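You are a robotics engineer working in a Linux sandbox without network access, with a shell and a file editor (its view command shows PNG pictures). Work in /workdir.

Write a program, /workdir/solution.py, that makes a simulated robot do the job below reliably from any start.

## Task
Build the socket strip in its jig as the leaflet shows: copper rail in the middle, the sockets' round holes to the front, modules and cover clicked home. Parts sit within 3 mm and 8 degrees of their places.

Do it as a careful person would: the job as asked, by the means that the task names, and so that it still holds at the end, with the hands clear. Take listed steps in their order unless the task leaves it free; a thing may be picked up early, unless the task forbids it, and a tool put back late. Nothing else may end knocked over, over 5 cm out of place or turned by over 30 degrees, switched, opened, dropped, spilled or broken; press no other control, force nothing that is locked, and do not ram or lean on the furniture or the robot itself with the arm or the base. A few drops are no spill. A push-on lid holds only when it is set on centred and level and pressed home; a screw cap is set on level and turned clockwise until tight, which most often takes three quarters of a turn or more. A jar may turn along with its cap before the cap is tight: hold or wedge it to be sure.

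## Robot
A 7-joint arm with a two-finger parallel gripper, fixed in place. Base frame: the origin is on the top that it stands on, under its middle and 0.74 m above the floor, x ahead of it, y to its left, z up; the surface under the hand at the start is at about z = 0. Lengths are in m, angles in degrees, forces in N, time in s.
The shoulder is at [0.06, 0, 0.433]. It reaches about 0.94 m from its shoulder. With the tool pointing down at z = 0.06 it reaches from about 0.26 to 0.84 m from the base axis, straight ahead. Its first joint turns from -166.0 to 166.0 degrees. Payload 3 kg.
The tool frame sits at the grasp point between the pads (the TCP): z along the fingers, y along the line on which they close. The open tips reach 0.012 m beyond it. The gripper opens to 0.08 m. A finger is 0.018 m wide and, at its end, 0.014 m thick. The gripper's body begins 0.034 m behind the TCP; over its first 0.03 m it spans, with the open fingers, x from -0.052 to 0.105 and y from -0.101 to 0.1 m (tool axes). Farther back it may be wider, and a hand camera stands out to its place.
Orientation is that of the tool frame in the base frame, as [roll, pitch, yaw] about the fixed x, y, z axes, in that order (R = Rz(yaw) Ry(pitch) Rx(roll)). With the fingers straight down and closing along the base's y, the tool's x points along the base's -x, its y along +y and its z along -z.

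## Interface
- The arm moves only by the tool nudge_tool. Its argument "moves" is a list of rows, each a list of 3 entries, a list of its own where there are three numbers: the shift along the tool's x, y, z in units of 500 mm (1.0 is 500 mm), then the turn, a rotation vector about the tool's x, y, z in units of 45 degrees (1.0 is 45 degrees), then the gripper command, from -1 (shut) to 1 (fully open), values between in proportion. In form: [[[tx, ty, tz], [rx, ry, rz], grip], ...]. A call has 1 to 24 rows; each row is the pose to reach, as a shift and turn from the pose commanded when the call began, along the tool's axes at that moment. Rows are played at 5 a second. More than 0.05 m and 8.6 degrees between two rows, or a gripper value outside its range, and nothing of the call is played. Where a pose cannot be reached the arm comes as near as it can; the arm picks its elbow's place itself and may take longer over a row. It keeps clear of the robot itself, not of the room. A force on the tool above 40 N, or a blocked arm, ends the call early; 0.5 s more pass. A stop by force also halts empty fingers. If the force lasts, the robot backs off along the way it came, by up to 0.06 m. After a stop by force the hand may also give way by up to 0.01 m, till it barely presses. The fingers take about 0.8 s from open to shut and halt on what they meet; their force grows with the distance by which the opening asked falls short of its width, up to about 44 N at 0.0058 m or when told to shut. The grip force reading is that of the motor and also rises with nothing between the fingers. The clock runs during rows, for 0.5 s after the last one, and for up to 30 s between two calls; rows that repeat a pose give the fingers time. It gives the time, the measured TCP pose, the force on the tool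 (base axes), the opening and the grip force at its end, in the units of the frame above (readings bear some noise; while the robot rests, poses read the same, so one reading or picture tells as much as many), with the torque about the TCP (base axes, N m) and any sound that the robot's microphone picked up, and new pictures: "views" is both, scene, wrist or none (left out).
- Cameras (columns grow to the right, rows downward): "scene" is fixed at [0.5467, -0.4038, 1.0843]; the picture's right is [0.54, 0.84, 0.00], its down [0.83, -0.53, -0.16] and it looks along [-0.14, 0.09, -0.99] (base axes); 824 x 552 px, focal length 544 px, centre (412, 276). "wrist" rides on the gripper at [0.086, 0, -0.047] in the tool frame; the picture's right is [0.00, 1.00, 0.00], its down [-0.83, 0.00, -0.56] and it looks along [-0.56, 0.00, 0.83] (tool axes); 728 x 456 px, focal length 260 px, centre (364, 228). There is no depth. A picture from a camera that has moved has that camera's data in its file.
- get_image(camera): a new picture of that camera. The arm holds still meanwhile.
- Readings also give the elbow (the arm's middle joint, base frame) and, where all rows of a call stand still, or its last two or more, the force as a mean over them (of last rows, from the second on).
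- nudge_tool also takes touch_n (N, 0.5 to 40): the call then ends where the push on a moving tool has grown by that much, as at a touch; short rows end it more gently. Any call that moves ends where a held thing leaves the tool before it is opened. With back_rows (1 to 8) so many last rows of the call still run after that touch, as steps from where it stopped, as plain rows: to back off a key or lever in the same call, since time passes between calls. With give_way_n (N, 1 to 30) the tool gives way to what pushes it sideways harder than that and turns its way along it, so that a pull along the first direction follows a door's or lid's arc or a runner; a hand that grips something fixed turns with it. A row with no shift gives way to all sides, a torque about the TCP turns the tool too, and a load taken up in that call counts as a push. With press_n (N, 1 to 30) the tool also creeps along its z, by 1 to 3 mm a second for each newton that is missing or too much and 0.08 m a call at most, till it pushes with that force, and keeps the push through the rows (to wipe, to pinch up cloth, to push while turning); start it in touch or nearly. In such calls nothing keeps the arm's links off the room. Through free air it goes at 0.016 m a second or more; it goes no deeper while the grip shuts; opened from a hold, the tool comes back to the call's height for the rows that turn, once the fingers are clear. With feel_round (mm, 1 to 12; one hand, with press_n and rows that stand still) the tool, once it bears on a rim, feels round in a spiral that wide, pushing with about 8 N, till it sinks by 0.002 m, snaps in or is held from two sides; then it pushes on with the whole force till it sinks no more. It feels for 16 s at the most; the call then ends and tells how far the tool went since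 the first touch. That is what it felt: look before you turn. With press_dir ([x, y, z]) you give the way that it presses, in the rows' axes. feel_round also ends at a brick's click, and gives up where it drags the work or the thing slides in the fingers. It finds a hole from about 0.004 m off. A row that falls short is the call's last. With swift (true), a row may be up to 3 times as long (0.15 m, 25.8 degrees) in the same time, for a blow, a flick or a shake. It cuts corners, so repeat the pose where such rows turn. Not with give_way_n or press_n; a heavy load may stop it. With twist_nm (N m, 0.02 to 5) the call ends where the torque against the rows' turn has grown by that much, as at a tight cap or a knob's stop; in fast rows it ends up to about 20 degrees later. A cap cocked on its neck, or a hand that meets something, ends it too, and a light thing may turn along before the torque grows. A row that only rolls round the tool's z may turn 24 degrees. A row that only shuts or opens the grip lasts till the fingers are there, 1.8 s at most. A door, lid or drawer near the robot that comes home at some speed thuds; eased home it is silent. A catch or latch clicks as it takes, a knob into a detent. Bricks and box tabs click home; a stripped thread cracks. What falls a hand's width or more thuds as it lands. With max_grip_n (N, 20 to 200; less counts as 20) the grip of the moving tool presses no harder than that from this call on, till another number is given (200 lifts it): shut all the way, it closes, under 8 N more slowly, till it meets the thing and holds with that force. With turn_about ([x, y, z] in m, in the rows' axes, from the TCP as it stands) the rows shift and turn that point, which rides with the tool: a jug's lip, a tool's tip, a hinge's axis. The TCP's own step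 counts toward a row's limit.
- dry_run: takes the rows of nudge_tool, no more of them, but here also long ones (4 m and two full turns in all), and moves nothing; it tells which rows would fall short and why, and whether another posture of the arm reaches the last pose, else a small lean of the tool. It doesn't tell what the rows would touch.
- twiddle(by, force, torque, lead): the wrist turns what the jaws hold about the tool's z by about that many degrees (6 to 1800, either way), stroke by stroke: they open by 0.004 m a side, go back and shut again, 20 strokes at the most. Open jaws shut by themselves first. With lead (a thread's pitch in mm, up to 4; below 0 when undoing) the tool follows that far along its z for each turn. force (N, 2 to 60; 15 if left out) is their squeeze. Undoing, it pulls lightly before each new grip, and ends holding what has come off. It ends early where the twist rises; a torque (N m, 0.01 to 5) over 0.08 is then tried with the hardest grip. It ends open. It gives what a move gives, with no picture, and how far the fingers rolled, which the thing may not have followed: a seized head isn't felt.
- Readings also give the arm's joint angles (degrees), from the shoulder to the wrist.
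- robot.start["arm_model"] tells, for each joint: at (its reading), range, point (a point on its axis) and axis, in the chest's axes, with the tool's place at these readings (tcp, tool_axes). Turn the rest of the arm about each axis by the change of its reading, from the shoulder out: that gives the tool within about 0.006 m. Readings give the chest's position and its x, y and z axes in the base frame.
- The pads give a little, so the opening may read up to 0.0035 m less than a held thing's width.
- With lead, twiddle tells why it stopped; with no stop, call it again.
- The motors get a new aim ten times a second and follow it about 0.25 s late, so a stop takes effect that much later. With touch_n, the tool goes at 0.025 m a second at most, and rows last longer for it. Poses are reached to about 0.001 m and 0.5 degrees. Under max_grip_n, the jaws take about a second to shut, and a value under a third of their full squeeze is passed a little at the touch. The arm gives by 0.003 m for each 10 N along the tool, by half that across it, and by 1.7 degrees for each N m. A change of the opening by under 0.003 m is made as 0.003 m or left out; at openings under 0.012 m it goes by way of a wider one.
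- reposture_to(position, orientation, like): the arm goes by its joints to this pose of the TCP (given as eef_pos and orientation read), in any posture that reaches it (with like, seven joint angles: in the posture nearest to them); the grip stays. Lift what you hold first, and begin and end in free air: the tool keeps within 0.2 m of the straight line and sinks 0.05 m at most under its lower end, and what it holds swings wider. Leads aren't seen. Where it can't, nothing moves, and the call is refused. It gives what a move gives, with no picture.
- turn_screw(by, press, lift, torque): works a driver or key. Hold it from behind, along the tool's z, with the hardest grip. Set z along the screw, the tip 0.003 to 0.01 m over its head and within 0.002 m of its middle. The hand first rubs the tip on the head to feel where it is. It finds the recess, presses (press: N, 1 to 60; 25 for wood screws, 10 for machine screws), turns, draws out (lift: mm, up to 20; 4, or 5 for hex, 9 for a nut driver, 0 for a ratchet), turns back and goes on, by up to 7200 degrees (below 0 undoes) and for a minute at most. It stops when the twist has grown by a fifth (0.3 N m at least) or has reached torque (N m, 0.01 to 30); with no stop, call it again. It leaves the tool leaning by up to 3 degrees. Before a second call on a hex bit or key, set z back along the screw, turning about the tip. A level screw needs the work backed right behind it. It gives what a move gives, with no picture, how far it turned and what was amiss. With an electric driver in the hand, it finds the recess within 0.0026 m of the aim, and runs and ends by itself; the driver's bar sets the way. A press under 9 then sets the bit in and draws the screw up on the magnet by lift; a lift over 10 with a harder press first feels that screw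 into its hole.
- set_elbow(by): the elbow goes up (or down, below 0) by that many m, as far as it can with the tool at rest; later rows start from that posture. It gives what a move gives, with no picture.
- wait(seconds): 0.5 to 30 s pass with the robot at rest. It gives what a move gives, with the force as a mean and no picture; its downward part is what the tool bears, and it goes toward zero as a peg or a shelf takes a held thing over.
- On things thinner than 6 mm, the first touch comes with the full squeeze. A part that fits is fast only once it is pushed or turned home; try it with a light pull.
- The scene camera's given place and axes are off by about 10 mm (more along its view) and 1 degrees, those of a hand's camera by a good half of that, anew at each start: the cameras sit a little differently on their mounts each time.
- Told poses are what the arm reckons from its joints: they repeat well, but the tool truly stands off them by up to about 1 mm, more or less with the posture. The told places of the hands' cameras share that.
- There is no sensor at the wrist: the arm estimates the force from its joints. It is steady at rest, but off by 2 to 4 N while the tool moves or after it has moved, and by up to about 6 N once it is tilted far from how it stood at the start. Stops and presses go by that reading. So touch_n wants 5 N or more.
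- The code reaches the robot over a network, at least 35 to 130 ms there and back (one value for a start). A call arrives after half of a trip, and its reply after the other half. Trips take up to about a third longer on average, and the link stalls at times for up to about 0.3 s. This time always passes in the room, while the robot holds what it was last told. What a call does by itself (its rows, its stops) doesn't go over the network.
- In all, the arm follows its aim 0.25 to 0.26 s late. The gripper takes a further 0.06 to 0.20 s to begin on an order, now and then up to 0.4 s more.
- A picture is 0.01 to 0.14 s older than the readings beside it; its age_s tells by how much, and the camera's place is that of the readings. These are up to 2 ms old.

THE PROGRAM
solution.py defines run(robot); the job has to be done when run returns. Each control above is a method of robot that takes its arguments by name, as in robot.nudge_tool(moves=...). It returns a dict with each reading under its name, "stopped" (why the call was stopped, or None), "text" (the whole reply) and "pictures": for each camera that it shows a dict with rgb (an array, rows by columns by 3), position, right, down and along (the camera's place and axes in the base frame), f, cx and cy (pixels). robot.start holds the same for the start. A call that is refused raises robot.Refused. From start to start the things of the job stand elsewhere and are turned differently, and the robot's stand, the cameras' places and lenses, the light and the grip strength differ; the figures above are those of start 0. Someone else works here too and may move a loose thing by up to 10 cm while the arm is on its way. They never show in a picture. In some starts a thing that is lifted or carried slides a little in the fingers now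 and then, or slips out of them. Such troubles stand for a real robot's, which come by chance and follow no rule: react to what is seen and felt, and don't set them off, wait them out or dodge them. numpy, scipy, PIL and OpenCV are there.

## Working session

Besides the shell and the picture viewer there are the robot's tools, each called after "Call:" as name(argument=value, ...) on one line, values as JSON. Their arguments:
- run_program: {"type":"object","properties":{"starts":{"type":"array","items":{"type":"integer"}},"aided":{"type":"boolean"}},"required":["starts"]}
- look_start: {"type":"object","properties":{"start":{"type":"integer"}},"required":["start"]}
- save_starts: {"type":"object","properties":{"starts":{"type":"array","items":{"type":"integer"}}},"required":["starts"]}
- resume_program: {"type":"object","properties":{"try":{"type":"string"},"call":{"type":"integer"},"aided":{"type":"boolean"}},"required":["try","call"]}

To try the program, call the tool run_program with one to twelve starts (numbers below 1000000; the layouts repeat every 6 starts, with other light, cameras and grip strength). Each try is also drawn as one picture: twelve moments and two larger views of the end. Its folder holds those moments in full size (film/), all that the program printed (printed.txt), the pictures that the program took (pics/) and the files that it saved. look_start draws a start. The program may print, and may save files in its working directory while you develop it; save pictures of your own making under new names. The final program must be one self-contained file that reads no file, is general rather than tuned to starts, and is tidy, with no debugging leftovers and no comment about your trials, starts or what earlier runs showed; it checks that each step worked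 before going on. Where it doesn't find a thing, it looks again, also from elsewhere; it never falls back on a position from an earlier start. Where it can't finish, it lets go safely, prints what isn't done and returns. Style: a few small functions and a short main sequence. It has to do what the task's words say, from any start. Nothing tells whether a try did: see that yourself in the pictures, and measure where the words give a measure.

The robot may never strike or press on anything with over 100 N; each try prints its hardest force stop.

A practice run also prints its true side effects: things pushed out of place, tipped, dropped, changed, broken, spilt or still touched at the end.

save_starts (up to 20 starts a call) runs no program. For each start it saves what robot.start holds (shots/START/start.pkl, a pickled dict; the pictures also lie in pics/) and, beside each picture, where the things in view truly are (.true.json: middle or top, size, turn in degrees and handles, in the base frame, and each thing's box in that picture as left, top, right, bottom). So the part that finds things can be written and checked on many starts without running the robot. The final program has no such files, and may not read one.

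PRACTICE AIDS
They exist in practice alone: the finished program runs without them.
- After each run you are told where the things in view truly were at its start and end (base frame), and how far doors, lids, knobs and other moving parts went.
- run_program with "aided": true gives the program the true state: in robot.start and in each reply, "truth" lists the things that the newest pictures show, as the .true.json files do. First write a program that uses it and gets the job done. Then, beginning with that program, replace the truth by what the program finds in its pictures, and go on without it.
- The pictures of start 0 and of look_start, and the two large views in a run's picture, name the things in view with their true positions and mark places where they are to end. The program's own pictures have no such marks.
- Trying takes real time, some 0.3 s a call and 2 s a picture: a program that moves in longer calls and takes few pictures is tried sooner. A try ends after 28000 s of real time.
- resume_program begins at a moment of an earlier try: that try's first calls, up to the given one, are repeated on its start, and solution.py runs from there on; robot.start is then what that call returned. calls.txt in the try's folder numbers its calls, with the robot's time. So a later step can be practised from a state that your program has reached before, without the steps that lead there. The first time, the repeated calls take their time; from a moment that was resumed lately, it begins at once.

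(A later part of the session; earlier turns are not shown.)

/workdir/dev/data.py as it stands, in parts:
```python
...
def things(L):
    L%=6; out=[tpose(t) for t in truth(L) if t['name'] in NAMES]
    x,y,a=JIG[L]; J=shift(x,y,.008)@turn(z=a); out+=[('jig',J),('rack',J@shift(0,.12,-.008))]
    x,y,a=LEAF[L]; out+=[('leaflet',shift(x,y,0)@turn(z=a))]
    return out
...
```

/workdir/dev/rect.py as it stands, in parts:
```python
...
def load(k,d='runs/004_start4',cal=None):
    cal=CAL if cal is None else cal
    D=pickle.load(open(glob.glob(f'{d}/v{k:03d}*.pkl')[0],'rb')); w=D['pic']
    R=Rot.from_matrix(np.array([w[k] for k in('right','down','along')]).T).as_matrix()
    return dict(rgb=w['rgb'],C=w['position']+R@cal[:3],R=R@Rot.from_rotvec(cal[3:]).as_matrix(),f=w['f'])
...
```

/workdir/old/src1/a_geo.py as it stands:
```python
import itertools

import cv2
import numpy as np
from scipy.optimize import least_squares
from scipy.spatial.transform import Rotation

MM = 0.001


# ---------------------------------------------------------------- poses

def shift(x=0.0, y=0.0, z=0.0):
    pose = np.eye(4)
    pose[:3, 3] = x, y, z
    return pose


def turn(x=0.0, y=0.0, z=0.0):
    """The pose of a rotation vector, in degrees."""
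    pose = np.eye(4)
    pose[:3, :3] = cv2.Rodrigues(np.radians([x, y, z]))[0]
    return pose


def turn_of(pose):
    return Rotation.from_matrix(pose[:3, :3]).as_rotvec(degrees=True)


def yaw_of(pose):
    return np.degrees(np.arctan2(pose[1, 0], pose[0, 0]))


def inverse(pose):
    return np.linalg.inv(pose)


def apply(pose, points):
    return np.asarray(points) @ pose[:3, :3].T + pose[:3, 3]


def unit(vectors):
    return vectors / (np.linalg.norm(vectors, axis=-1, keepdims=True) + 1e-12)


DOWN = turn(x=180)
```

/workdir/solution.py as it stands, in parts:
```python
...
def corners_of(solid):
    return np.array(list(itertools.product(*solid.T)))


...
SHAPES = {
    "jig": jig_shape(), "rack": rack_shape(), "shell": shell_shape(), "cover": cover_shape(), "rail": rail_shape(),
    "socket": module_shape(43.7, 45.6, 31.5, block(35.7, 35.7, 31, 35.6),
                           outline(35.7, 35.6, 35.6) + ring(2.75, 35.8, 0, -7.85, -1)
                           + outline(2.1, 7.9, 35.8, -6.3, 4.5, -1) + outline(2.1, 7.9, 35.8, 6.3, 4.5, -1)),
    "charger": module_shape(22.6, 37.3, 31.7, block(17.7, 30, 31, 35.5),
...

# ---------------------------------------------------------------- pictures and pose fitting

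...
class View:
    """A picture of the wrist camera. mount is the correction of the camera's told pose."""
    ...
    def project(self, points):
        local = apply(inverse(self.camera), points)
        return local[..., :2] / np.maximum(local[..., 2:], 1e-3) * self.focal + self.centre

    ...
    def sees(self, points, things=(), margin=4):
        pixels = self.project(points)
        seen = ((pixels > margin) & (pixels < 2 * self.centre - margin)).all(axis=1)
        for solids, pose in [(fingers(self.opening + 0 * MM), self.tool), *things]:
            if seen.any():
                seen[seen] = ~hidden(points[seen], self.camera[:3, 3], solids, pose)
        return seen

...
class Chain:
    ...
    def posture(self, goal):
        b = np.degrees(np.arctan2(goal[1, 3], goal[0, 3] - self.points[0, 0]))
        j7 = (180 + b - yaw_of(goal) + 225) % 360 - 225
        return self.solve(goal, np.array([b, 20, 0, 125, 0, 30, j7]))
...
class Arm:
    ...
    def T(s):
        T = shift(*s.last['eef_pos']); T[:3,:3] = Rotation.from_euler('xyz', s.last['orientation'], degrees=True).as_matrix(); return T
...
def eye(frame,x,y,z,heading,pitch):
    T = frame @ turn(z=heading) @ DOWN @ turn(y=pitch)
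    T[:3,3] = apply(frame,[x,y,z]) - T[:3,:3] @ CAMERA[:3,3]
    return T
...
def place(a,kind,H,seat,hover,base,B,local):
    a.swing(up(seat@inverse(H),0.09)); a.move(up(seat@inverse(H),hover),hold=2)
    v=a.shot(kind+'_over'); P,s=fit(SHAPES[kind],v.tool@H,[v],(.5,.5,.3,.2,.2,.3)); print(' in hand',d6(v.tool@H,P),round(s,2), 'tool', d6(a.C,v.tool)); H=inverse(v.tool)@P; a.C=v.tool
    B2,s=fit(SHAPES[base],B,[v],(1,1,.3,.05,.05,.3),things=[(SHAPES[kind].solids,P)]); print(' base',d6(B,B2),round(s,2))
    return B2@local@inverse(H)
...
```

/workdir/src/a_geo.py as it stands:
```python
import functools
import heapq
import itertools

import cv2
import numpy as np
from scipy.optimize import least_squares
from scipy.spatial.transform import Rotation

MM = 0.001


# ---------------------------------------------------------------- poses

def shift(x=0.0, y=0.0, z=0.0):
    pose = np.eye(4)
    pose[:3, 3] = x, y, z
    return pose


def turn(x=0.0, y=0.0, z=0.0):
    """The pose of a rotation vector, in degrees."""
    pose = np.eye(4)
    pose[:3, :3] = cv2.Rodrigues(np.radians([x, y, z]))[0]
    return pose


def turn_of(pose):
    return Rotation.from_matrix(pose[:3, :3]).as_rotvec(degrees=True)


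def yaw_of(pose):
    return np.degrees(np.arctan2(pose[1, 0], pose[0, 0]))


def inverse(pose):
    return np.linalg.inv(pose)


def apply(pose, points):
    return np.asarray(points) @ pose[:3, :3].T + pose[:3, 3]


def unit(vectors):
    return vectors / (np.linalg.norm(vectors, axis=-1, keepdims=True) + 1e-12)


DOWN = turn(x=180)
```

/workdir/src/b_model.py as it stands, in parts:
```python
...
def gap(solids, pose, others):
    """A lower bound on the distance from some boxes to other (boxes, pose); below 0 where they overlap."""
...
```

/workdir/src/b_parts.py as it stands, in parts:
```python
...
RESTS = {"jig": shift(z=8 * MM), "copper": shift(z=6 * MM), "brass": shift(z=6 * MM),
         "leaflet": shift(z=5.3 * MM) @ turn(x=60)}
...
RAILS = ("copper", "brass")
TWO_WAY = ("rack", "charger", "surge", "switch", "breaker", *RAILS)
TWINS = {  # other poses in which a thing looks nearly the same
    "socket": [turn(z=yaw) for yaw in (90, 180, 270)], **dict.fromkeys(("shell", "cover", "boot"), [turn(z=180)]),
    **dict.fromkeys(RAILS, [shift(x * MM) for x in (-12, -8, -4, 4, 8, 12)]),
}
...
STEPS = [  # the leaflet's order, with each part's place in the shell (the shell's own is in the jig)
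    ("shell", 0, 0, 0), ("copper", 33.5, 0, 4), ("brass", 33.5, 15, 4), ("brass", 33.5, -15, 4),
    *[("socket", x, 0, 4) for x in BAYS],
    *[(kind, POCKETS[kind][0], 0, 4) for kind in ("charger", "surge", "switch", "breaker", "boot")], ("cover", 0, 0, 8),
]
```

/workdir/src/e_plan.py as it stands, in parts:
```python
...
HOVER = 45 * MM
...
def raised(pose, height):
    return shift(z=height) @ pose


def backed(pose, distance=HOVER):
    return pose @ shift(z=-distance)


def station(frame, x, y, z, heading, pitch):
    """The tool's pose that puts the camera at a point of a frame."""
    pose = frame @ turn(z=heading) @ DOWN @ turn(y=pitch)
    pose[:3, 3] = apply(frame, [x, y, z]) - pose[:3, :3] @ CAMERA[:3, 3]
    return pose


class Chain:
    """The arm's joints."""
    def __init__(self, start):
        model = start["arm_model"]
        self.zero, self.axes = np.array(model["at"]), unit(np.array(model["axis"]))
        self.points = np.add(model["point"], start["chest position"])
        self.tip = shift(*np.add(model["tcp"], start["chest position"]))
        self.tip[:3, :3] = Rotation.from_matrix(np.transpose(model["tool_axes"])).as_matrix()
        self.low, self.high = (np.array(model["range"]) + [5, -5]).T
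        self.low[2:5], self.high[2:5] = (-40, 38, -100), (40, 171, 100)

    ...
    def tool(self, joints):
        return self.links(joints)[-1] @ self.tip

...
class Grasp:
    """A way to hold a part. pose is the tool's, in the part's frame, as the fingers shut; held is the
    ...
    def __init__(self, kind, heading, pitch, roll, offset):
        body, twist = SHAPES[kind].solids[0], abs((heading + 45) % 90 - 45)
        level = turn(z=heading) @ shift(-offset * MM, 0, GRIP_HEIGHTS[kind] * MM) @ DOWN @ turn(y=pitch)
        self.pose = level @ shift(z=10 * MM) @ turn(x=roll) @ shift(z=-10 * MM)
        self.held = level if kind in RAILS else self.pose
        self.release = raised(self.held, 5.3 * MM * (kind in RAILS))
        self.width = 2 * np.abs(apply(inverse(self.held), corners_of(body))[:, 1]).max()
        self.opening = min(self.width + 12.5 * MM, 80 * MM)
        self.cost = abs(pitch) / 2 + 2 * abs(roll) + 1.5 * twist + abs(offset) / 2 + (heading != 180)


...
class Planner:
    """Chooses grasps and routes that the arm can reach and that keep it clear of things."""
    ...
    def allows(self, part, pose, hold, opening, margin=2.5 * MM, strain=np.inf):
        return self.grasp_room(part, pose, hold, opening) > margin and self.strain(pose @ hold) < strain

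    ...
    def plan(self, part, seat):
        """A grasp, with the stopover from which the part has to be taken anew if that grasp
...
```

```bash
cd /workdir; python - <<'E'
p='/workdir/src/e_plan.py'; s=open(p).read()
s=s.replace("apply(inverse(self.held), corners_of(body))","apply(inverse(level), corners_of(body))")
open(p,'w').write(s)
p='/workdir/src/d_search.py'; s=open(p).read()
s=s.replace('''        self.kind, self.shape, self.pose = kind, SHAPES[kind], pose
''','''        self.kind, self.shape, self.pose = kind, SHAPES[kind], pose
        self.in_hand, self.seated = None, False
''')
a=s.index('    def best_fit('); b=s.index('    def learn_bench')
s=s[:a]+'''    def best_fit(self, thing, poses, views):
        """Fits a thing from several poses, then from the winner's twins. Gives the best pose and its share."""
        others = self.solids(thing)

        def best(starts):
            fits = [fit(thing.shape, start, views, ON_TABLE, others) for start in starts]
            fits = [(pose, share) for pose, share in fits if gap(thing.shape.solids, pose, others) > -4 * MM]
            return max(fits, key=lambda result: result[1], default=(thing.pose, 0.0))

        pose, share = best(poses)
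        if share > 0.25:
            pose, share = best([pose] + [pose @ twin for twin in TWINS.get(thing.kind, ())])
        if thing.kind in TWO_WAY and pose[:3, 0] @ thing.pose[:3, 0] < 0:
            pose = pose @ turn(z=180)
        return pose, share

    def find(self, thing, views, radius):
        """Looks for a thing within a radius of its pose, and corrects the pose if it is found."""
        for view in views:
            guesses = self.guesses(view, thing, RESTS.get(thing.kind, np.eye(4)), radius)
            guesses = [fit(thing.shape, guess, [view], ON_TABLE)[0] for guess in guesses]
            pose, share = self.best_fit(thing, guesses + [thing.pose] * (thing in self.things), views)
            if share > FOUND:
                thing.pose = pose
                return True
        return False

'''+s[b:]
s=s.replace("ON_TABLE = (8, 8, 0.3, 0.05, 0.05, 4)\n","ON_TABLE = (8, 8, 0.3, 0.05, 0.05, 4)\nFOUND = 0.48\n")
open(p,'w').write(s)
E
cat > src/f_arm.py <<'E'


# ---------------------------------------------------------------- the arm

class Mishap(Exception):
    """A step went wrong and can be tried again."""


class Arm:
    """Moves the tool. Its poses are those that go with the wrist camera's told place."""

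    def __init__(self, robot):
        self.robot, self.reply, self.opening = robot, robot.start, robot.start["width"]
        self.chain, self.mount, self.bias = Chain(robot.start), np.zeros(6), np.zeros(3)
        self.aim = self.pose

    @property
    def pose(self):
        pose = shift(*self.bias + self.reply["eef_pos"])
        pose[:3, :3] = Rotation.from_euler("xyz", self.reply["orientation"], degrees=True).as_matrix()
        return pose

    @property
    def joints(self):
        return np.array(self.reply["joint angles"])

    @property
    def width(self):
        return self.reply["width"]

    def move(self, goal, step=0.04, rest=0, **options):
        """Goes straight to a pose. Tells whether it got there without a stop."""
        change = inverse(self.aim) @ goal
        along, about = change[:3, 3], turn_of(change)
        count = min(22, 1 + int(max(np.linalg.norm(along) / step, np.linalg.norm(about) / 8)))
        grip = float(np.clip(self.opening / 0.04 - 1, -1, 1))
        rows = [[list(along * share / 0.5), list(about * share / 45), grip] for share in np.linspace(0, 1, count + 1)[1:]]
        self.reply = self.robot.nudge_tool(moves=rows + rows[-1:] * rest, **options)
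        arrived = not self.reply["stopped"] and not any("reach" in key for key in self.reply)
        self.aim = goal if arrived else self.pose
        return arrived

    def grip(self, opening):
        self.opening = opening
        self.move(self.aim, rest=2)

    def swing(self, joints):
        """Goes by the joints to a posture. Tells whether it got there."""
        goal = self.chain.tool(joints)
        angles = Rotation.from_matrix(goal[:3, :3]).as_euler("xyz", degrees=True)
        try:
            self.reply = self.robot.reposture_to(position=list(goal[:3, 3]), orientation=list(angles), like=list(joints))
        except self.robot.Refused:
            return False
        self.aim = self.pose
        return not self.reply["stopped"]

    def look(self):
        view = View(self.robot.get_image(camera="wrist")["pictures"]["wrist"], self.width, self.mount)
        self.bias, self.aim = view.tool[:3, 3] - self.reply["eef_pos"], view.tool
        return view
E
cat > src/g_job.py <<'E'


# ---------------------------------------------------------------- the job

JIG_STATIONS = ((0, -0.03, 0.3, 270, 25), (0, -0.05, 0.2, 270, 0), (0, -0.03, 0.16, 225, 0),
                (-0.1, 0, 0.14, 180, 0), (0, 0.03, 0.2, 135, 0), (0, 0.05, 0.2, 90, 0))
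FIRST_TOUCH = {"socket": 5.5 * MM}
SILENT = ("shell", "boot")


class Failure(Exception):
    """The job can't be finished."""


class Assembly:
    def __init__(self, robot):
        self.robot, self.arm, self.scene = robot, Arm(robot), Scene()
        self.planner = Planner(self.arm.chain, self.scene)
        self.base = self.load = None

    # ---- getting about

    def travel(self, goal):
        route = self.planner.route(self.arm.joints, goal, self.arm.width, self.load)
        if route is None:
            raise Mishap("there is no clear way")
        for joints in route:
            if not self.arm.swing(joints):
                raise Mishap("the arm didn't get there")
            self.check_load()

    def check_load(self):
        if self.load:
            self.load.pose = self.arm.pose @ self.load.in_hand
            if self.arm.width < np.ptp(self.load.shape.solids[0], axis=0).min() / 2 + MM:
                self.load = None
                raise Mishap("it slipped out")

    def views_from(self, stations):
        """Pictures from those of the tool's poses that it can get to."""
        for pose in stations:
            with contextlib.suppress(Mishap):
                self.travel(pose)
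                yield self.arm.look()

    # ---- finding the kit

    def overview(self):
        """Finds the jig and the leaflet from high above the work that the room's camera looks at."""
        camera = self.robot.start["pictures"]["scene"]
        middle = camera["position"] - np.multiply(camera["along"], camera["position"][2] / camera["along"][2])
        shoulder = shift(*self.arm.chain.points[0, :2])
        bearing = np.degrees(np.arctan2(*(middle - shoulder[:3, 3])[1::-1]))
        self.arm.opening = 12 * MM
        self.arm.move(raised(self.arm.aim, max(0, 0.42 - self.arm.aim[2, 3])))
        views, wanted = [], [Thing(kind, shift(*middle)) for kind in ("jig", "leaflet")]
        for side in (0, 30, -30, 60, -60):
            frame = shoulder @ turn(z=bearing + side)
            views[:0] = self.views_from(station(frame, 0.45, 0, 0.55, heading, 34) for heading in (90, 270))
            while wanted and any(self.scene.find(wanted[0], [view], 0.8) and self.note(wanted.pop(0), view) for view in views):
                pass
            if not wanted:
                return views
        raise Failure(f"the {wanted[0].kind} wasn't found")

    def note(self, thing, view):
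        self.scene.things.append(thing)
        if thing.kind == "jig":
            self.base = thing
            self.scene.learn_bench(view, thing)
        return True

    def calibrate(self, views):
        """Corrects the camera's mount and the jig's pose from ever closer pictures of the jig."""
        jig, share = self.base, 0.0
        for view in self.views_from(station(jig.pose, *place) for place in JIG_STATIONS):
            views.append(view)
            jig.pose, share = fit(jig.shape, jig.pose, views, ON_TABLE, self.scene.solids(jig),
                                  reaches=(14, 10, 6, 4, 2.5, 1.5, 1.5), calibrate=True)
        if share < FOUND:
            raise Failure("the jig couldn't be measured")

    def survey(self):
        views = self.overview()
        self.calibrate(views)
        jig = self.base.pose
        views[2:2] = self.views_from(station(jig, x, 0, 0.3, heading, 34) for x, heading in ((-0.15, 150), (0.15, 210)))
        spare = self.views_from(station(jig, x, y, 0.27, heading, 34) for heading in (270, 180, 90)
                                for x in (0.25, -0.25, 0) for y in (-0.08, 0.1))
        self.scene.find(self.scene.all("leaflet")[0], views, 0.05)
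        for kind in ("rack", "cover", *(step[0] for step in STEPS if step[0] not in ("cover", *RAILS))):
            thing = Thing(kind, jig)
            while not self.scene.find(thing, views, 0.7):
                views.insert(0, next(spare, None))
                if views[0] is None:
                    raise Failure(f"a {kind} wasn't found")
            self.scene.things.append(thing)
        self.find_rails(views)

    def find_rails(self, views):
        """Measures the rail in each slot of the rack; the reddest is the copper one."""
        rails, redness = [], []
        for y in (-30, 0, 30):
            rail = Thing("brass", self.scene.all("rack")[0].pose @ shift(0, y * MM, 6 * MM))
            rail.pose, _ = self.scene.best_fit(rail, [rail.pose], views)
            spine = apply(rail.pose, np.linspace([-90, 0, 11], [90, 0, 11]) * MM)
            pixels = [view.project(spine[view.sees(spine, self.scene.solids())]).astype(int).T for view in views]
            redness.append(sum(int(painted(view, "copper")[rows, columns].sum()) - int(painted(view, "brass")[rows, columns].sum())
                               for view, (columns, rows) in zip(views, pixels)))
            rails.append(rail)
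        rails[np.argmax(redness)].kind = "copper"
        self.scene.things += rails

    def hunt(self, part):
        """Looks round about for a part that isn't where it was."""
        frame = shift(*part.pose[:2, 3]) @ turn(z=yaw_of(self.base.pose))
        stations = (station(frame, x, y, z, heading, 30) for z in (0.22, 0.32)
                    for x, y in ((0, 0), (0.1, -0.1), (-0.1, -0.1)) for heading in (180, 270, 90))
        if not any(self.scene.find(part, [view], 0.4) for view in self.views_from(stations)):
            raise Failure(f"the {part.kind} is lost")

    # ---- moving parts

    def choose(self, kind, seat):
        """A loose part of a kind with a plan for it; those near the arm's base are the hardest and go last."""
        loose = [part for part in self.scene.all(kind) if not part.seated]
        for part in sorted(loose, key=lambda part: -np.linalg.norm(part.pose[:2, 3] - self.arm.chain.points[0, :2])):
            if plan := self.planner.plan(part, seat):
                return part, *plan
        raise Failure(f"the {kind} can't be reached")

    def approach(self, part, grasp):
        """Hovers over a part and measures it. Tells whether it still lies as the grasp was planned."""
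        expected = part.pose
        self.travel(backed(part.pose @ grasp.pose))
        self.arm.grip(min(80 * MM, grasp.opening + 10 * MM))
        if not self.scene.find(part, [self.arm.look()], 0.15):
            self.hunt(part)
            return False
        change = inverse(expected) @ part.pose
        return (np.linalg.norm(change[:3, 3]) < 12 * MM and np.linalg.norm(turn_of(change)) < 8
                and self.planner.allows(part, part.pose, grasp.pose, grasp.opening, margin=1.5 * MM))

    def take(self, part, grasp):
        goal = part.pose @ grasp.pose
        self.arm.opening = grasp.opening
        self.arm.move(backed(goal), rest=1)
        if not self.arm.move(goal, step=0.01, touch_n=12):
            raise Mishap("the hand met something")
        self.arm.grip(0)
        part.in_hand, self.load = inverse(grasp.held), part
        if part.kind == "shell":
            self.scene.vacant = [part.pose @ shift(x) for x in (0, 0.06, -0.06, 0.12, -0.12)]
        self.check_load()
        self.arm.move(backed(goal), step=0.02)
        self.check_load()

    def let_go(self, opening):
        self.arm.grip(opening)
        self.load = None
        self.arm.move(backed(self.arm.aim), step=0.02)

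    def set_down(self, part, pose, opening):
        goal = pose @ inverse(part.in_hand)
        self.travel(backed(goal))
        self.arm.move(raised(goal, 10 * MM))
        self.arm.move(raised(goal, -MM), step=0.005, touch_n=8)
        self.check_load()
        self.let_go(opening)

    def measure_load(self, view):
        """Corrects the held part's place in the hand; it can slide and swivel between the pads."""
        part = self.load
        (pose, share), (slid, slid_share) = (
            fit(part.shape, view.tool @ part.in_hand, [view], freedom, reaches=reaches, axes=view.tool)
            for freedom, reaches in (((1, 0.5, 0.5, 0.3, 0.3, 0.5), (5, 3, 1.5, 1.5)),
                                     ((5, 0.5, 5, 0.3, 5, 0.5), (16, 10, 6, 4, 2.5, 1.5, 1.5))))
        part.pose = slid if slid_share > share + 0.06 else pose
        part.in_hand = inverse(view.tool) @ part.pose

    def measure_base(self, view):
        pose, share = fit(self.base.shape, self.base.pose, [view], (1, 1, 0.3, 0.05, 0.05, 0.3),
                          self.scene.solids(self.base), reaches=(4, 2.5, 1.5, 1.5))
        if share > 0.3:
            self.base.pose = pose

    def push_home(self, part, goal):
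        """Pushes the held part down in small steps. Tells whether it went home."""
        touch = FIRST_TOUCH.get(part.kind, 1.5 * MM)
        self.arm.move(raised(goal, touch), step=0.01, touch_n=12)
        for _ in range(16):
            if "snap" in str(self.arm.reply.get("heard")):
                return True
            height, lag = self.arm.pose[2, 3] - goal[2, 3], self.arm.pose[2, 3] - self.arm.aim[2, 3]
            if part.kind in SILENT and lag > 2.5 * MM and height < 1.5 * MM:
                return True
            if lag > (4.5 * MM if height > touch + 2 * MM else 11.5 * MM):
                break
            self.arm.move(raised(goal, self.arm.aim[2, 3] - goal[2, 3] - 2 * MM))
            self.check_load()
        return False

    def insert(self, part, grasp, place):
        self.travel(backed(self.base.pose @ place @ grasp.release))
        view = self.arm.look()
        self.measure_load(view)
        self.measure_base(view)
        goal = self.base.pose @ place @ inverse(part.in_hand)
        self.arm.move(raised(goal, 40 * MM), rest=1)
        if part.kind in RAILS:
            done = self.arm.move(raised(goal, 5.3 * MM), step=0.01, touch_n=12)
        else:
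            done = self.push_home(part, goal)
        if not done:
            self.arm.move(raised(goal, HOVER), step=0.02)
            raise Mishap("it didn't go in")
        self.let_go(grasp.opening)
        part.pose = self.base.pose @ place

    def sits(self, part, place):
        """Checks in a picture that a part is in its place."""
        view = self.arm.look()
        self.measure_base(view)
        pose, share = fit(part.shape, self.base.pose @ place, [view], (2, 2, 2, 1, 1, 1), self.scene.solids(part))
        error = inverse(self.base.pose @ place) @ pose
        part.pose = pose if part.kind == "shell" else self.base.pose @ place
        return share > 0.3 and np.abs(error[:3, 3]).max() < 2.8 * MM and np.linalg.norm(turn_of(error)) < 5

    def install(self, kind, place):
        for _ in range(10):
            try:
                if not self.load:
                    part, grasp, stopover = self.choose(kind, self.base.pose @ place)
                    if not self.approach(part, grasp):
                        continue
                    self.take(part, grasp)
                if stopover is not None:
                    self.set_down(part, stopover, grasp.opening)
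                    continue
                self.insert(part, grasp, place)
                if not self.sits(part, place):
                    raise Failure(f"the {kind} isn't in its place")
                part.seated = True
                if kind == "shell":
                    self.base = part
                return
            except Mishap as mishap:
                print(f"{kind}: {mishap}")
                if not self.load:
                    self.arm.move(backed(self.arm.aim, max(0, 0.075 - self.arm.aim[2, 3])))
        raise Failure(f"the {kind} couldn't be put in")


def run(robot):
    job = Assembly(robot)
    try:
        job.survey()
        for kind, *place in STEPS:
            job.install(kind, shift(*np.multiply(place, MM)))
    except Failure as failure:
        print(f"Not finished: {failure}.")
    job.arm.move(raised(job.arm.aim, 0.1))
E
sed -i 's/^import functools/import contextlib\nimport functools/' src/a_geo.py
cat > dev/log.py <<'E'


# ======== development logging ========
import pickle, time, sys
np.set_printoptions(suppress=True, linewidth=200, precision=1)
_J=[None]; _N=[0]; _T0=time.time()
def _d(A,B):
    D=inverse(A)@B; return np.r_[D[:3,3]*1000,turn_of(D)].round(1)
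def _p(T): return f"({T[0,3]*1000:.1f},{T[1,3]*1000:.1f},{T[2,3]*1000:.1f}) yaw {yaw_of(T):.1f} tilt {np.degrees(np.arccos(np.clip(abs(T[2,2]),0,1))):.1f}"
def _wrap(cls,name):
    def deco(f):
        old=getattr(cls,name); setattr(cls,name,lambda s,*a,**k:f(old,s,*a,**k))
    return deco
_fit=fit; _S=[]
def fit(*a,**k):
    r=_fit(*a,**k); _S.append(r); return r
def _tail(s):
    r=s.reply; return f"t{r['time_s']:.0f} F{r['wrist_force']} w{r['width']*1000:.1f} g{r['grip_force']}"+''.join(f' {k}={v}' for k,v in r.items() if v and (k in('heard','stopped') or 'reach' in k or 'hardest' in k))
@_wrap(Arm,'look')
def _(old,s):
    g=s.robot.get_image; got=[]
    class R:
        def get_image(_,**k): got.append(g(**k)); return got[0]
    r=s.robot; s.robot=R(); v=old(s); s.robot=r; _N[0]+=1; v.name=str(_N[0]); J=_J[0]
    pickle.dump({'pic':got[0]['pictures']['wrist'],'width':s.width,'mount':s.mount.copy(),'bench':J.scene.bench,'things':[(t.kind,t.pose,t.in_hand if t is J.load else None,t.seated) for t in J.scene.things],'joints':s.joints},open(f'v{_N[0]:03d}.pkl','wb'))
    print(f'  look v{_N[0]} bias',s.bias*1000); return v
@_wrap(Arm,'move')
def _(old,s,goal,*a,**k):
    r=old(s,goal,*a,**k); print('    move',sys._getframe(2).f_code.co_name,_d(goal,s.pose),_tail(s)); return r
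@_wrap(Arm,'swing')
def _(old,s,q):
    g=s.robot.reposture_to; rb=s.robot
    class R:
        Refused=rb.Refused
        def reposture_to(_,**k):
            try: return g(**k)
            except rb.Refused as e: print('!   refused',e); raise
    s.robot=R(); r=old(s,q); s.robot=rb; print('    swing' if r else '!   swing',q.round(),'off',np.abs(s.joints-q).max().round(),f'z{s.pose[2,3]*1000:.0f}',_tail(s)); return r
_gi=Grasp.__init__
def _g(s,k,*w): _gi(s,k,*w); s.way=tuple(int(x) for x in w)
Grasp.__init__=_g
@_wrap(Assembly,'__init__')
def _(old,s,r): _J[0]=s; old(s,r)
@_wrap(Scene,'best_fit')
def _(old,s,t,poses,views):
    r=old(s,t,poses,views); s.last=getattr(s,'last',[])+[round(float(r[1]),2)]; return r
@_wrap(Scene,'find')
def _(old,s,t,views,*a,**k):
    P=t.pose; s.last=[]; t0=time.time(); r=old(s,t,views,*a,**k); print('  find' if r else '! find',t.kind,s.last,_p(t.pose),_d(P,t.pose) if t in s.things else '',f'{time.time()-t0:.0f}s'); return r
@_wrap(Assembly,'calibrate')
def _(old,s,v): old(s,v); print('  mount',s.arm.mount.round(2).tolist(),'share',round(_S[-1][1],2),_p(s.base.pose))
@_wrap(Assembly,'find_rails')
def _(old,s,v): s.scene.last=[]; old(s,v); print('  rails',s.scene.last,[(t.kind,_p(t.pose)) for t in s.scene.things[-3:]])
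@_wrap(Assembly,'choose')
def _(old,s,*a):
    t0=time.time(); r=old(s,*a); print('  plan',r[0].kind,_p(r[0].pose),r[1].way,'via' if r[2] is not None else '',f'{time.time()-t0:.0f}s'); return r
@_wrap(Assembly,'measure_load')
def _(old,s,v):
    P=v.tool@s.load.in_hand; n=len(_S); r=old(s,v); print('  load',_d(P,s.load.pose),[(round(float(x[1]),2),_d(P,x[0]).tolist()) for x in _S[n:]]); return r
@_wrap(Assembly,'measure_base')
def _(old,s,v):
    P=s.base.pose; old(s,v); print('  base',_d(P,_S[-1][0]),round(_S[-1][1],2))
@_wrap(Assembly,'sits')
def _(old,s,part,place):
    r=old(s,part,place); print('  sits' if r else '! sits',part.kind,_d(s.base.pose@place,_S[-1][0]),round(_S[-1][1],2)); return r
@_wrap(Assembly,'install')
def _(old,s,kind,place): print('==',kind,f'real {time.time()-_T0:.0f}s'); return old(s,kind,place)
E
cat > dev/mk.sh <<'E'
#!/bin/bash
cd /workdir; cat src/[a-g]_*.py "$@" > solution.py; python -m py_compile solution.py
E
cat > /tmp/sv.py <<'E'
STEPS_ALL=STEPS
def run(robot):
    job=Assembly(robot)
    try: job.survey()
    except Failure as f: print('FAIL',f)
E
dev/mk.sh dev/log.py /tmp/sv.py
```

```text
(no output)
```

Call:
run_program(starts=[6,7], aided=true)

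```text
start 6: the program ran to its end; ended at 29 s after 21 calls; force stops 0; side effects: none; picture: runs/015_start6/film.png
truly, at the start (base frame, m): bottom shell middle [0.293, -0.337, 0.007], turned -3.0 degrees; brass rail middle [0.452, -0.079, 0.013], turned 0.0 degrees; copper rail middle [0.45, -0.05, 0.013], turned 0.0 degrees; brass rail middle [0.44, -0.109, 0.013], turned 0.0 degrees; cord boot middle [0.761, -0.023, 0.014], turned 35.0 degrees; socket module middle [0.2, -0.252, 0.018], turned 13.0 degrees; socket module middle [0.263, -0.102, 0.018], turned -14.0 degrees; switch module middle [0.701, -0.204, 0.019], turned 0.0 degrees; breaker module middle [0.801, -0.166, 0.02], turned -24.0 degrees; charger module middle [0.561, -0.002, 0.018], turned 4.0 degrees; surge module middle [0.731, -0.147, 0.018], turned -11.0 degrees; strip cover middle [0.696, -0.313, 0.016], turned 6.0 degrees
truly, at the end (base frame, m): bottom shell middle [0.293, -0.337, 0.007], turned -3.0 degrees; brass rail middle [0.452, -0.079, 0.013], turned 0.0 degrees; copper rail middle [0.45, -0.05, 0.013], turned 0.0 degrees; brass rail middle [0.44, -0.109, 0.013], turned 0.0 degrees; socket module middle [0.2, -0.252, 0.018], turned 13.0 degrees; socket module middle [0.05, -0.295, 0.018], turned -15.0 degrees; socket module middle [0.263, -0.102, 0.018], turned -14.0 degrees; socket module middle [0.117, -0.185, 0.018], turned 15.0 degrees; switch module middle [0.701, -0.204, 0.019], turned 0.0 degrees; breaker module middle [0.801, -0.166, 0.02], turned -24.0 degrees; charger module middle [0.561, -0.002, 0.018], turned 4.0 degrees; surge module middle [0.731, -0.147, 0.018], turned -11.0 degrees; strip cover middle [0.696, -0.313, 0.016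], turned 6.0 degrees; leaflet middle [0.543, 0.142, 0.133], turned 1.0 degrees
 -6. 129.  32.  77.  61.] off 1.0 z463 t5 F[1.3, -1.4, 1.1] w12.0 g0.1
  look v1 bias [-1.1 -0.7  0.3]
    swing [-31. -12.   6. 129. -32.  77. -61.] off 0.0 z464 t8 F[-1.7, 0.2, 0.2] w12.0 g0.1
  look v2 bias [-0.9 -0.4 -0. ]
  find jig [0.73] (446.2,-201.7,8.4) yaw 0.3 tilt 0.0  1s
  find leaflet [0.98] (538.5,43.3,5.3) yaw 0.9 tilt 60.0  1s
    swing [-20.   2.  -2. 152. -58.  27. -60.] off 9.0 z229 t12 F[-0.6, 0.2, 0.8] w12.0 g0.1
  look v3 bias [-1.3 -0.2  0.1]
    swing [ -23.   14.    0.  151.    0.   15. -113.] off 0.0 z162 t15 F[0.0, -0.3, 1.3] w12.0 g0.0
  look v4 bias [-1.3 -0.2  0.3]
    swing [-21.  27.   0. 138.   0.  15. -66.] off 1.0 z121 t17 F[-0.1, -0.8, 2.4] w12.0 g0.0
  look v5 bias [-1.  -0.6  0.3]
    swing [-28.  26.   0. 147.   0.   6. -28.] off 1.0 z101 t19 F[0.2, -1.1, 0.8] w12.0 g0.1
  look v6 bias [-0.8 -0.7  0.2]
    swing [-27.  23.   0. 135.   0.  22.  18.] off 1.0 z160 t21 F[0.0, -0.3, 1.3] w12.0 g0.1
  look v7 bias [-1.2 -0.8  0.5]
    swing [-31.  18.   0. 145.   0.  17.  58.] off 2.0 z160 t23 F[0.2, -1.4, 0.3] w12.0 g0.1
  look v8 bias [-1.3 -0.9  0.2]
  mount [5.48, -2.76, 2.74, -0.02, -0.16, 0.15] share 0.7 (450.1,-200.8,6.7) yaw 0.1 tilt 0.1
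    swing [-36.  10.  -1. 140.  -4.  64.  -4.] off 0.0 z220 t26 F[1.0, -1.4, 1.3] w12.0 g0.1
  look v9 bias [-0.6 -0.7  0. ]
    swing [ -3.  41. -10.  91. -16.  76. -34.] off 0.0 z220 t29 F[-1.3, -0.9, 0.7] w12.0 g0.1
  look v10 bias [-0.9 -0.3  0.4]
  find leaflet [0.75] (543.7,43.5,5.0) yaw 0.9 tilt 60.0 [ 5.2 -0.2 -0.2 -0.  -0.  -0. ] 1s
  find rack [0.2, 0.21, 0.53] (450.1,-81.1,-1.3) yaw 0.1 tilt 0.1  7s
  find cover [0.68] (695.3,-313.4,-0.4) yaw 6.3 tilt 0.1  4s
  find shell [0.6] (284.2,-338.0,-1.2) yaw -2.6 tilt 0.0  5s
  find socket [0.58] (200.7,-253.0,-1.1) yaw 12.8 tilt 0.0  2s
  find socket [0.61] (118.1,-186.4,-1.0) yaw 14.9 tilt 0.0  2s
  find socket [0.61] (263.7,-102.8,-1.4) yaw -14.0 tilt 0.0  3s
  find socket [0.54] (51.8,-295.9,-0.4) yaw -14.7 tilt 0.0  2s
  find charger [0.64] (561.1,-3.0,-0.9) yaw 3.7 tilt 0.0  2s
  find surge [0.67] (730.4,-148.0,-0.1) yaw -11.0 tilt 0.0  2s
  find switch [0.65] (700.9,-204.3,-0.1) yaw 0.4 tilt 0.0  2s
  find breaker [0.65] (801.9,-166.0,-0.2) yaw -24.9 tilt 0.0  1s
  find boot [0.31, 0.31, 0.15, 0.11, 0.69] (771.8,-16.8,0.0) yaw -145.5 tilt 0.0  11s
  rails [0.6, 0.58, 0.55] [('brass', '(439.7,-110.4,4.4) yaw 0.0 tilt 0.1'), ('brass', '(452.0,-80.2,4.4) yaw 0.1 tilt 0.1'), ('copper', '(449.9,-50.7,4.4) yaw 0.1 tilt 0.1')]

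start 7: the program ran to its end; ended at 39 s after 16 calls; force stops 0; side effects: none; picture: runs/015_start7/film.png
truly, at the start (base frame, m): bottom shell middle [0.3, -0.685, 0.007], turned 91.0 degrees; brass rail middle [0.08, -0.45, 0.013], turned 90.0 degrees; copper rail middle [0.05, -0.45, 0.013], turned 90.0 degrees; brass rail middle [0.11, -0.45, 0.013], turned 90.0 degrees; cord boot middle [0.133, -0.191, 0.014], turned 115.0 degrees; socket module middle [0.179, -0.705, 0.018], turned 91.0 degrees; socket module middle [0.201, -0.776, 0.018], turned 92.0 degrees; socket module middle [0.043, -0.643, 0.018], turned 67.0 degrees; socket module middle [0.112, -0.792, 0.018], turned 72.0 degrees; switch module middle [0.212, -0.14, 0.019], turned 114.0 degrees; breaker module middle [0.278, -0.236, 0.02], turned 60.0 degrees; charger module middle [-0.004, -0.37, 0.018], turned 107.0 degrees; surge module middle [0.03, -0.22, 0.018], turned 95.0 degrees; strip cover middle [0.343, -0.268, 0.016], turned 90.0 degrees; leaflet middle [-0.159, -0.505, 0.133], turned 87.0 degrees
truly, at the end (base frame, m): bottom shell middle [0.3, -0.685, 0.007], turned 91.0 degrees; brass rail middle [0.08, -0.45, 0.013], turned 90.0 degrees; copper rail middle [0.05, -0.45, 0.013], turned 90.0 degrees; brass rail middle [0.11, -0.45, 0.013], turned 90.0 degrees; socket module middle [0.179, -0.705, 0.018], turned 91.0 degrees; socket module middle [0.201, -0.776, 0.018], turned 92.0 degrees; socket module middle [0.043, -0.643, 0.018], turned 67.0 degrees; socket module middle [0.112, -0.792, 0.018], turned 72.0 degrees; switch module middle [0.212, -0.14, 0.019], turned 114.0 degrees; breaker module middle [0.278, -0.236, 0.02], turned 60.0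 degrees; charger module middle [-0.004, -0.37, 0.018], turned 107.0 degrees; surge module middle [0.03, -0.22, 0.018], turned 95.0 degrees; strip cover middle [0.343, -0.268, 0.016], turned 90.0 degrees; leaflet middle [-0.159, -0.505, 0.133], turned 87.0 degrees
    move overview [-0.3  0.5 -0.3  0.1  0.1 -0. ] t2 F[0.1, 0.6, -1.1] w11.5 g0.0
    swing [-74. -12.  -6. 129.  32.  77.  61.] off 1.0 z463 t6 F[-3.2, -0.4, -0.2] w11.5 g0.0
  look v1 bias [ 1.1 -0.4  0.3]
    swing [-50. -12.   6. 129. -32.  77. -61.] off 1.0 z464 t10 F[0.2, -0.2, -2.4] w11.5 g0.1
  look v2 bias [ 1.5 -0.1  0.2]
  find jig [0.6] (197.6,-446.2,7.8) yaw 89.7 tilt 0.0  1s
! find leaflet [0.33] (295.0,-443.0,0.0) yaw 0.0 tilt 0.0  1s
  find leaflet [0.95] (-56.9,-590.6,5.3) yaw -93.6 tilt 60.0  1s
    swing [-77. -16.   0. 135.  -0.  61. 103.] off 2.0 z441 t21 F[1.8, 0.6, -0.3] w11.5 g0.2
    swing [-77.  18.   0. 145.   0.  18. 103.] off 1.0 z161 t23 F[0.0, -0.8, 1.0] w11.5 g0.1
  look v3 bias [ 0.7 -0.   0.2]
    swing [-77. -10.   0. 141.  -0.  49. 103.] off 4.0 z362 t28 F[1.6, -0.5, -2.7] w11.5 g0.0
    swing [ -66.    0.   -0.  152.   -0.   28. -111.] off 8.0 z241 t33 F[-1.0, -0.4, 0.4] w11.5 g0.0
    swing [ -66.   15.   -0.  150.   -0.   15. -111.] off 1.0 z161 t34 F[-1.5, -0.4, 2.3] w11.5 g0.1
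  look v4 bias [ 1.4 -0.   0.7]
    swing [-69.  20.   0. 140.   0.  20. -68.] off 1.0 z161 t37 F[2.2, 1.3, -0.4] w11.5 g0.0
  look v5 bias [ 1.3 -0.3  0.6]
  mount [1.22, -3.15, -7.01, 0.05, 0.13, -0.18] share 0.74 (201.1,-450.0,7.9) yaw 89.9 tilt 0.0
    swing [-40.  26. -35. 128. -57.  14. -75.] off 1.0 z221 t39 F[1.1, 0.8, -0.1] w11.5 g0.0
  look v6 bias [1.3 0.3 0.2]
  find leaflet [0.53] (-64.2,-588.6,5.3) yaw -93.5 tilt 60.0 [-1.6 -3.7  6.4 -0.   0.2  0.1] 1s
  find rack [0.26, 0.26, 0.6] (81.4,-449.7,-0.4) yaw 90.0 tilt 0.0  5s
  find cover [0.82] (344.6,-267.9,0.5) yaw 89.9 tilt 0.0  3s
  find shell [0.63] (301.4,-693.2,0.1) yaw 90.5 tilt 0.1  4s
  find socket [0.72] (112.5,-791.6,-0.1) yaw 71.9 tilt 0.0  2s
  find socket [0.7] (201.5,-776.0,-0.0) yaw 92.1 tilt 0.0  2s
  find socket [0.67] (179.5,-704.9,-0.3) yaw 90.7 tilt 0.0  2s
  find socket [0.0, 0.64] (44.3,-642.2,-0.2) yaw 66.5 tilt 0.0  3s
  find charger [0.66] (-2.4,-370.1,-0.0) yaw 106.6 tilt 0.0  1s
  find surge [0.66] (31.8,-220.1,0.2) yaw 94.1 tilt 0.0  1s
  find switch [0.69] (213.7,-140.5,0.3) yaw 113.0 tilt 0.0  1s
  find breaker [0.72] (280.0,-236.1,0.4) yaw 60.4 tilt 0.0  1s
  find boot [0.73] (129.0,-179.5,-0.1) yaw 114.7 tilt 0.0  2s
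  rails [0.6, 0.59, 0.58] [('brass', '(111.2,-449.7,5.6) yaw 89.9 tilt 0.0'), ('brass', '(81.3,-449.7,5.7) yaw 89.9 tilt 0.0'), ('copper', '(51.3,-449.5,5.7) yaw 89.9 tilt 0.0')]
```

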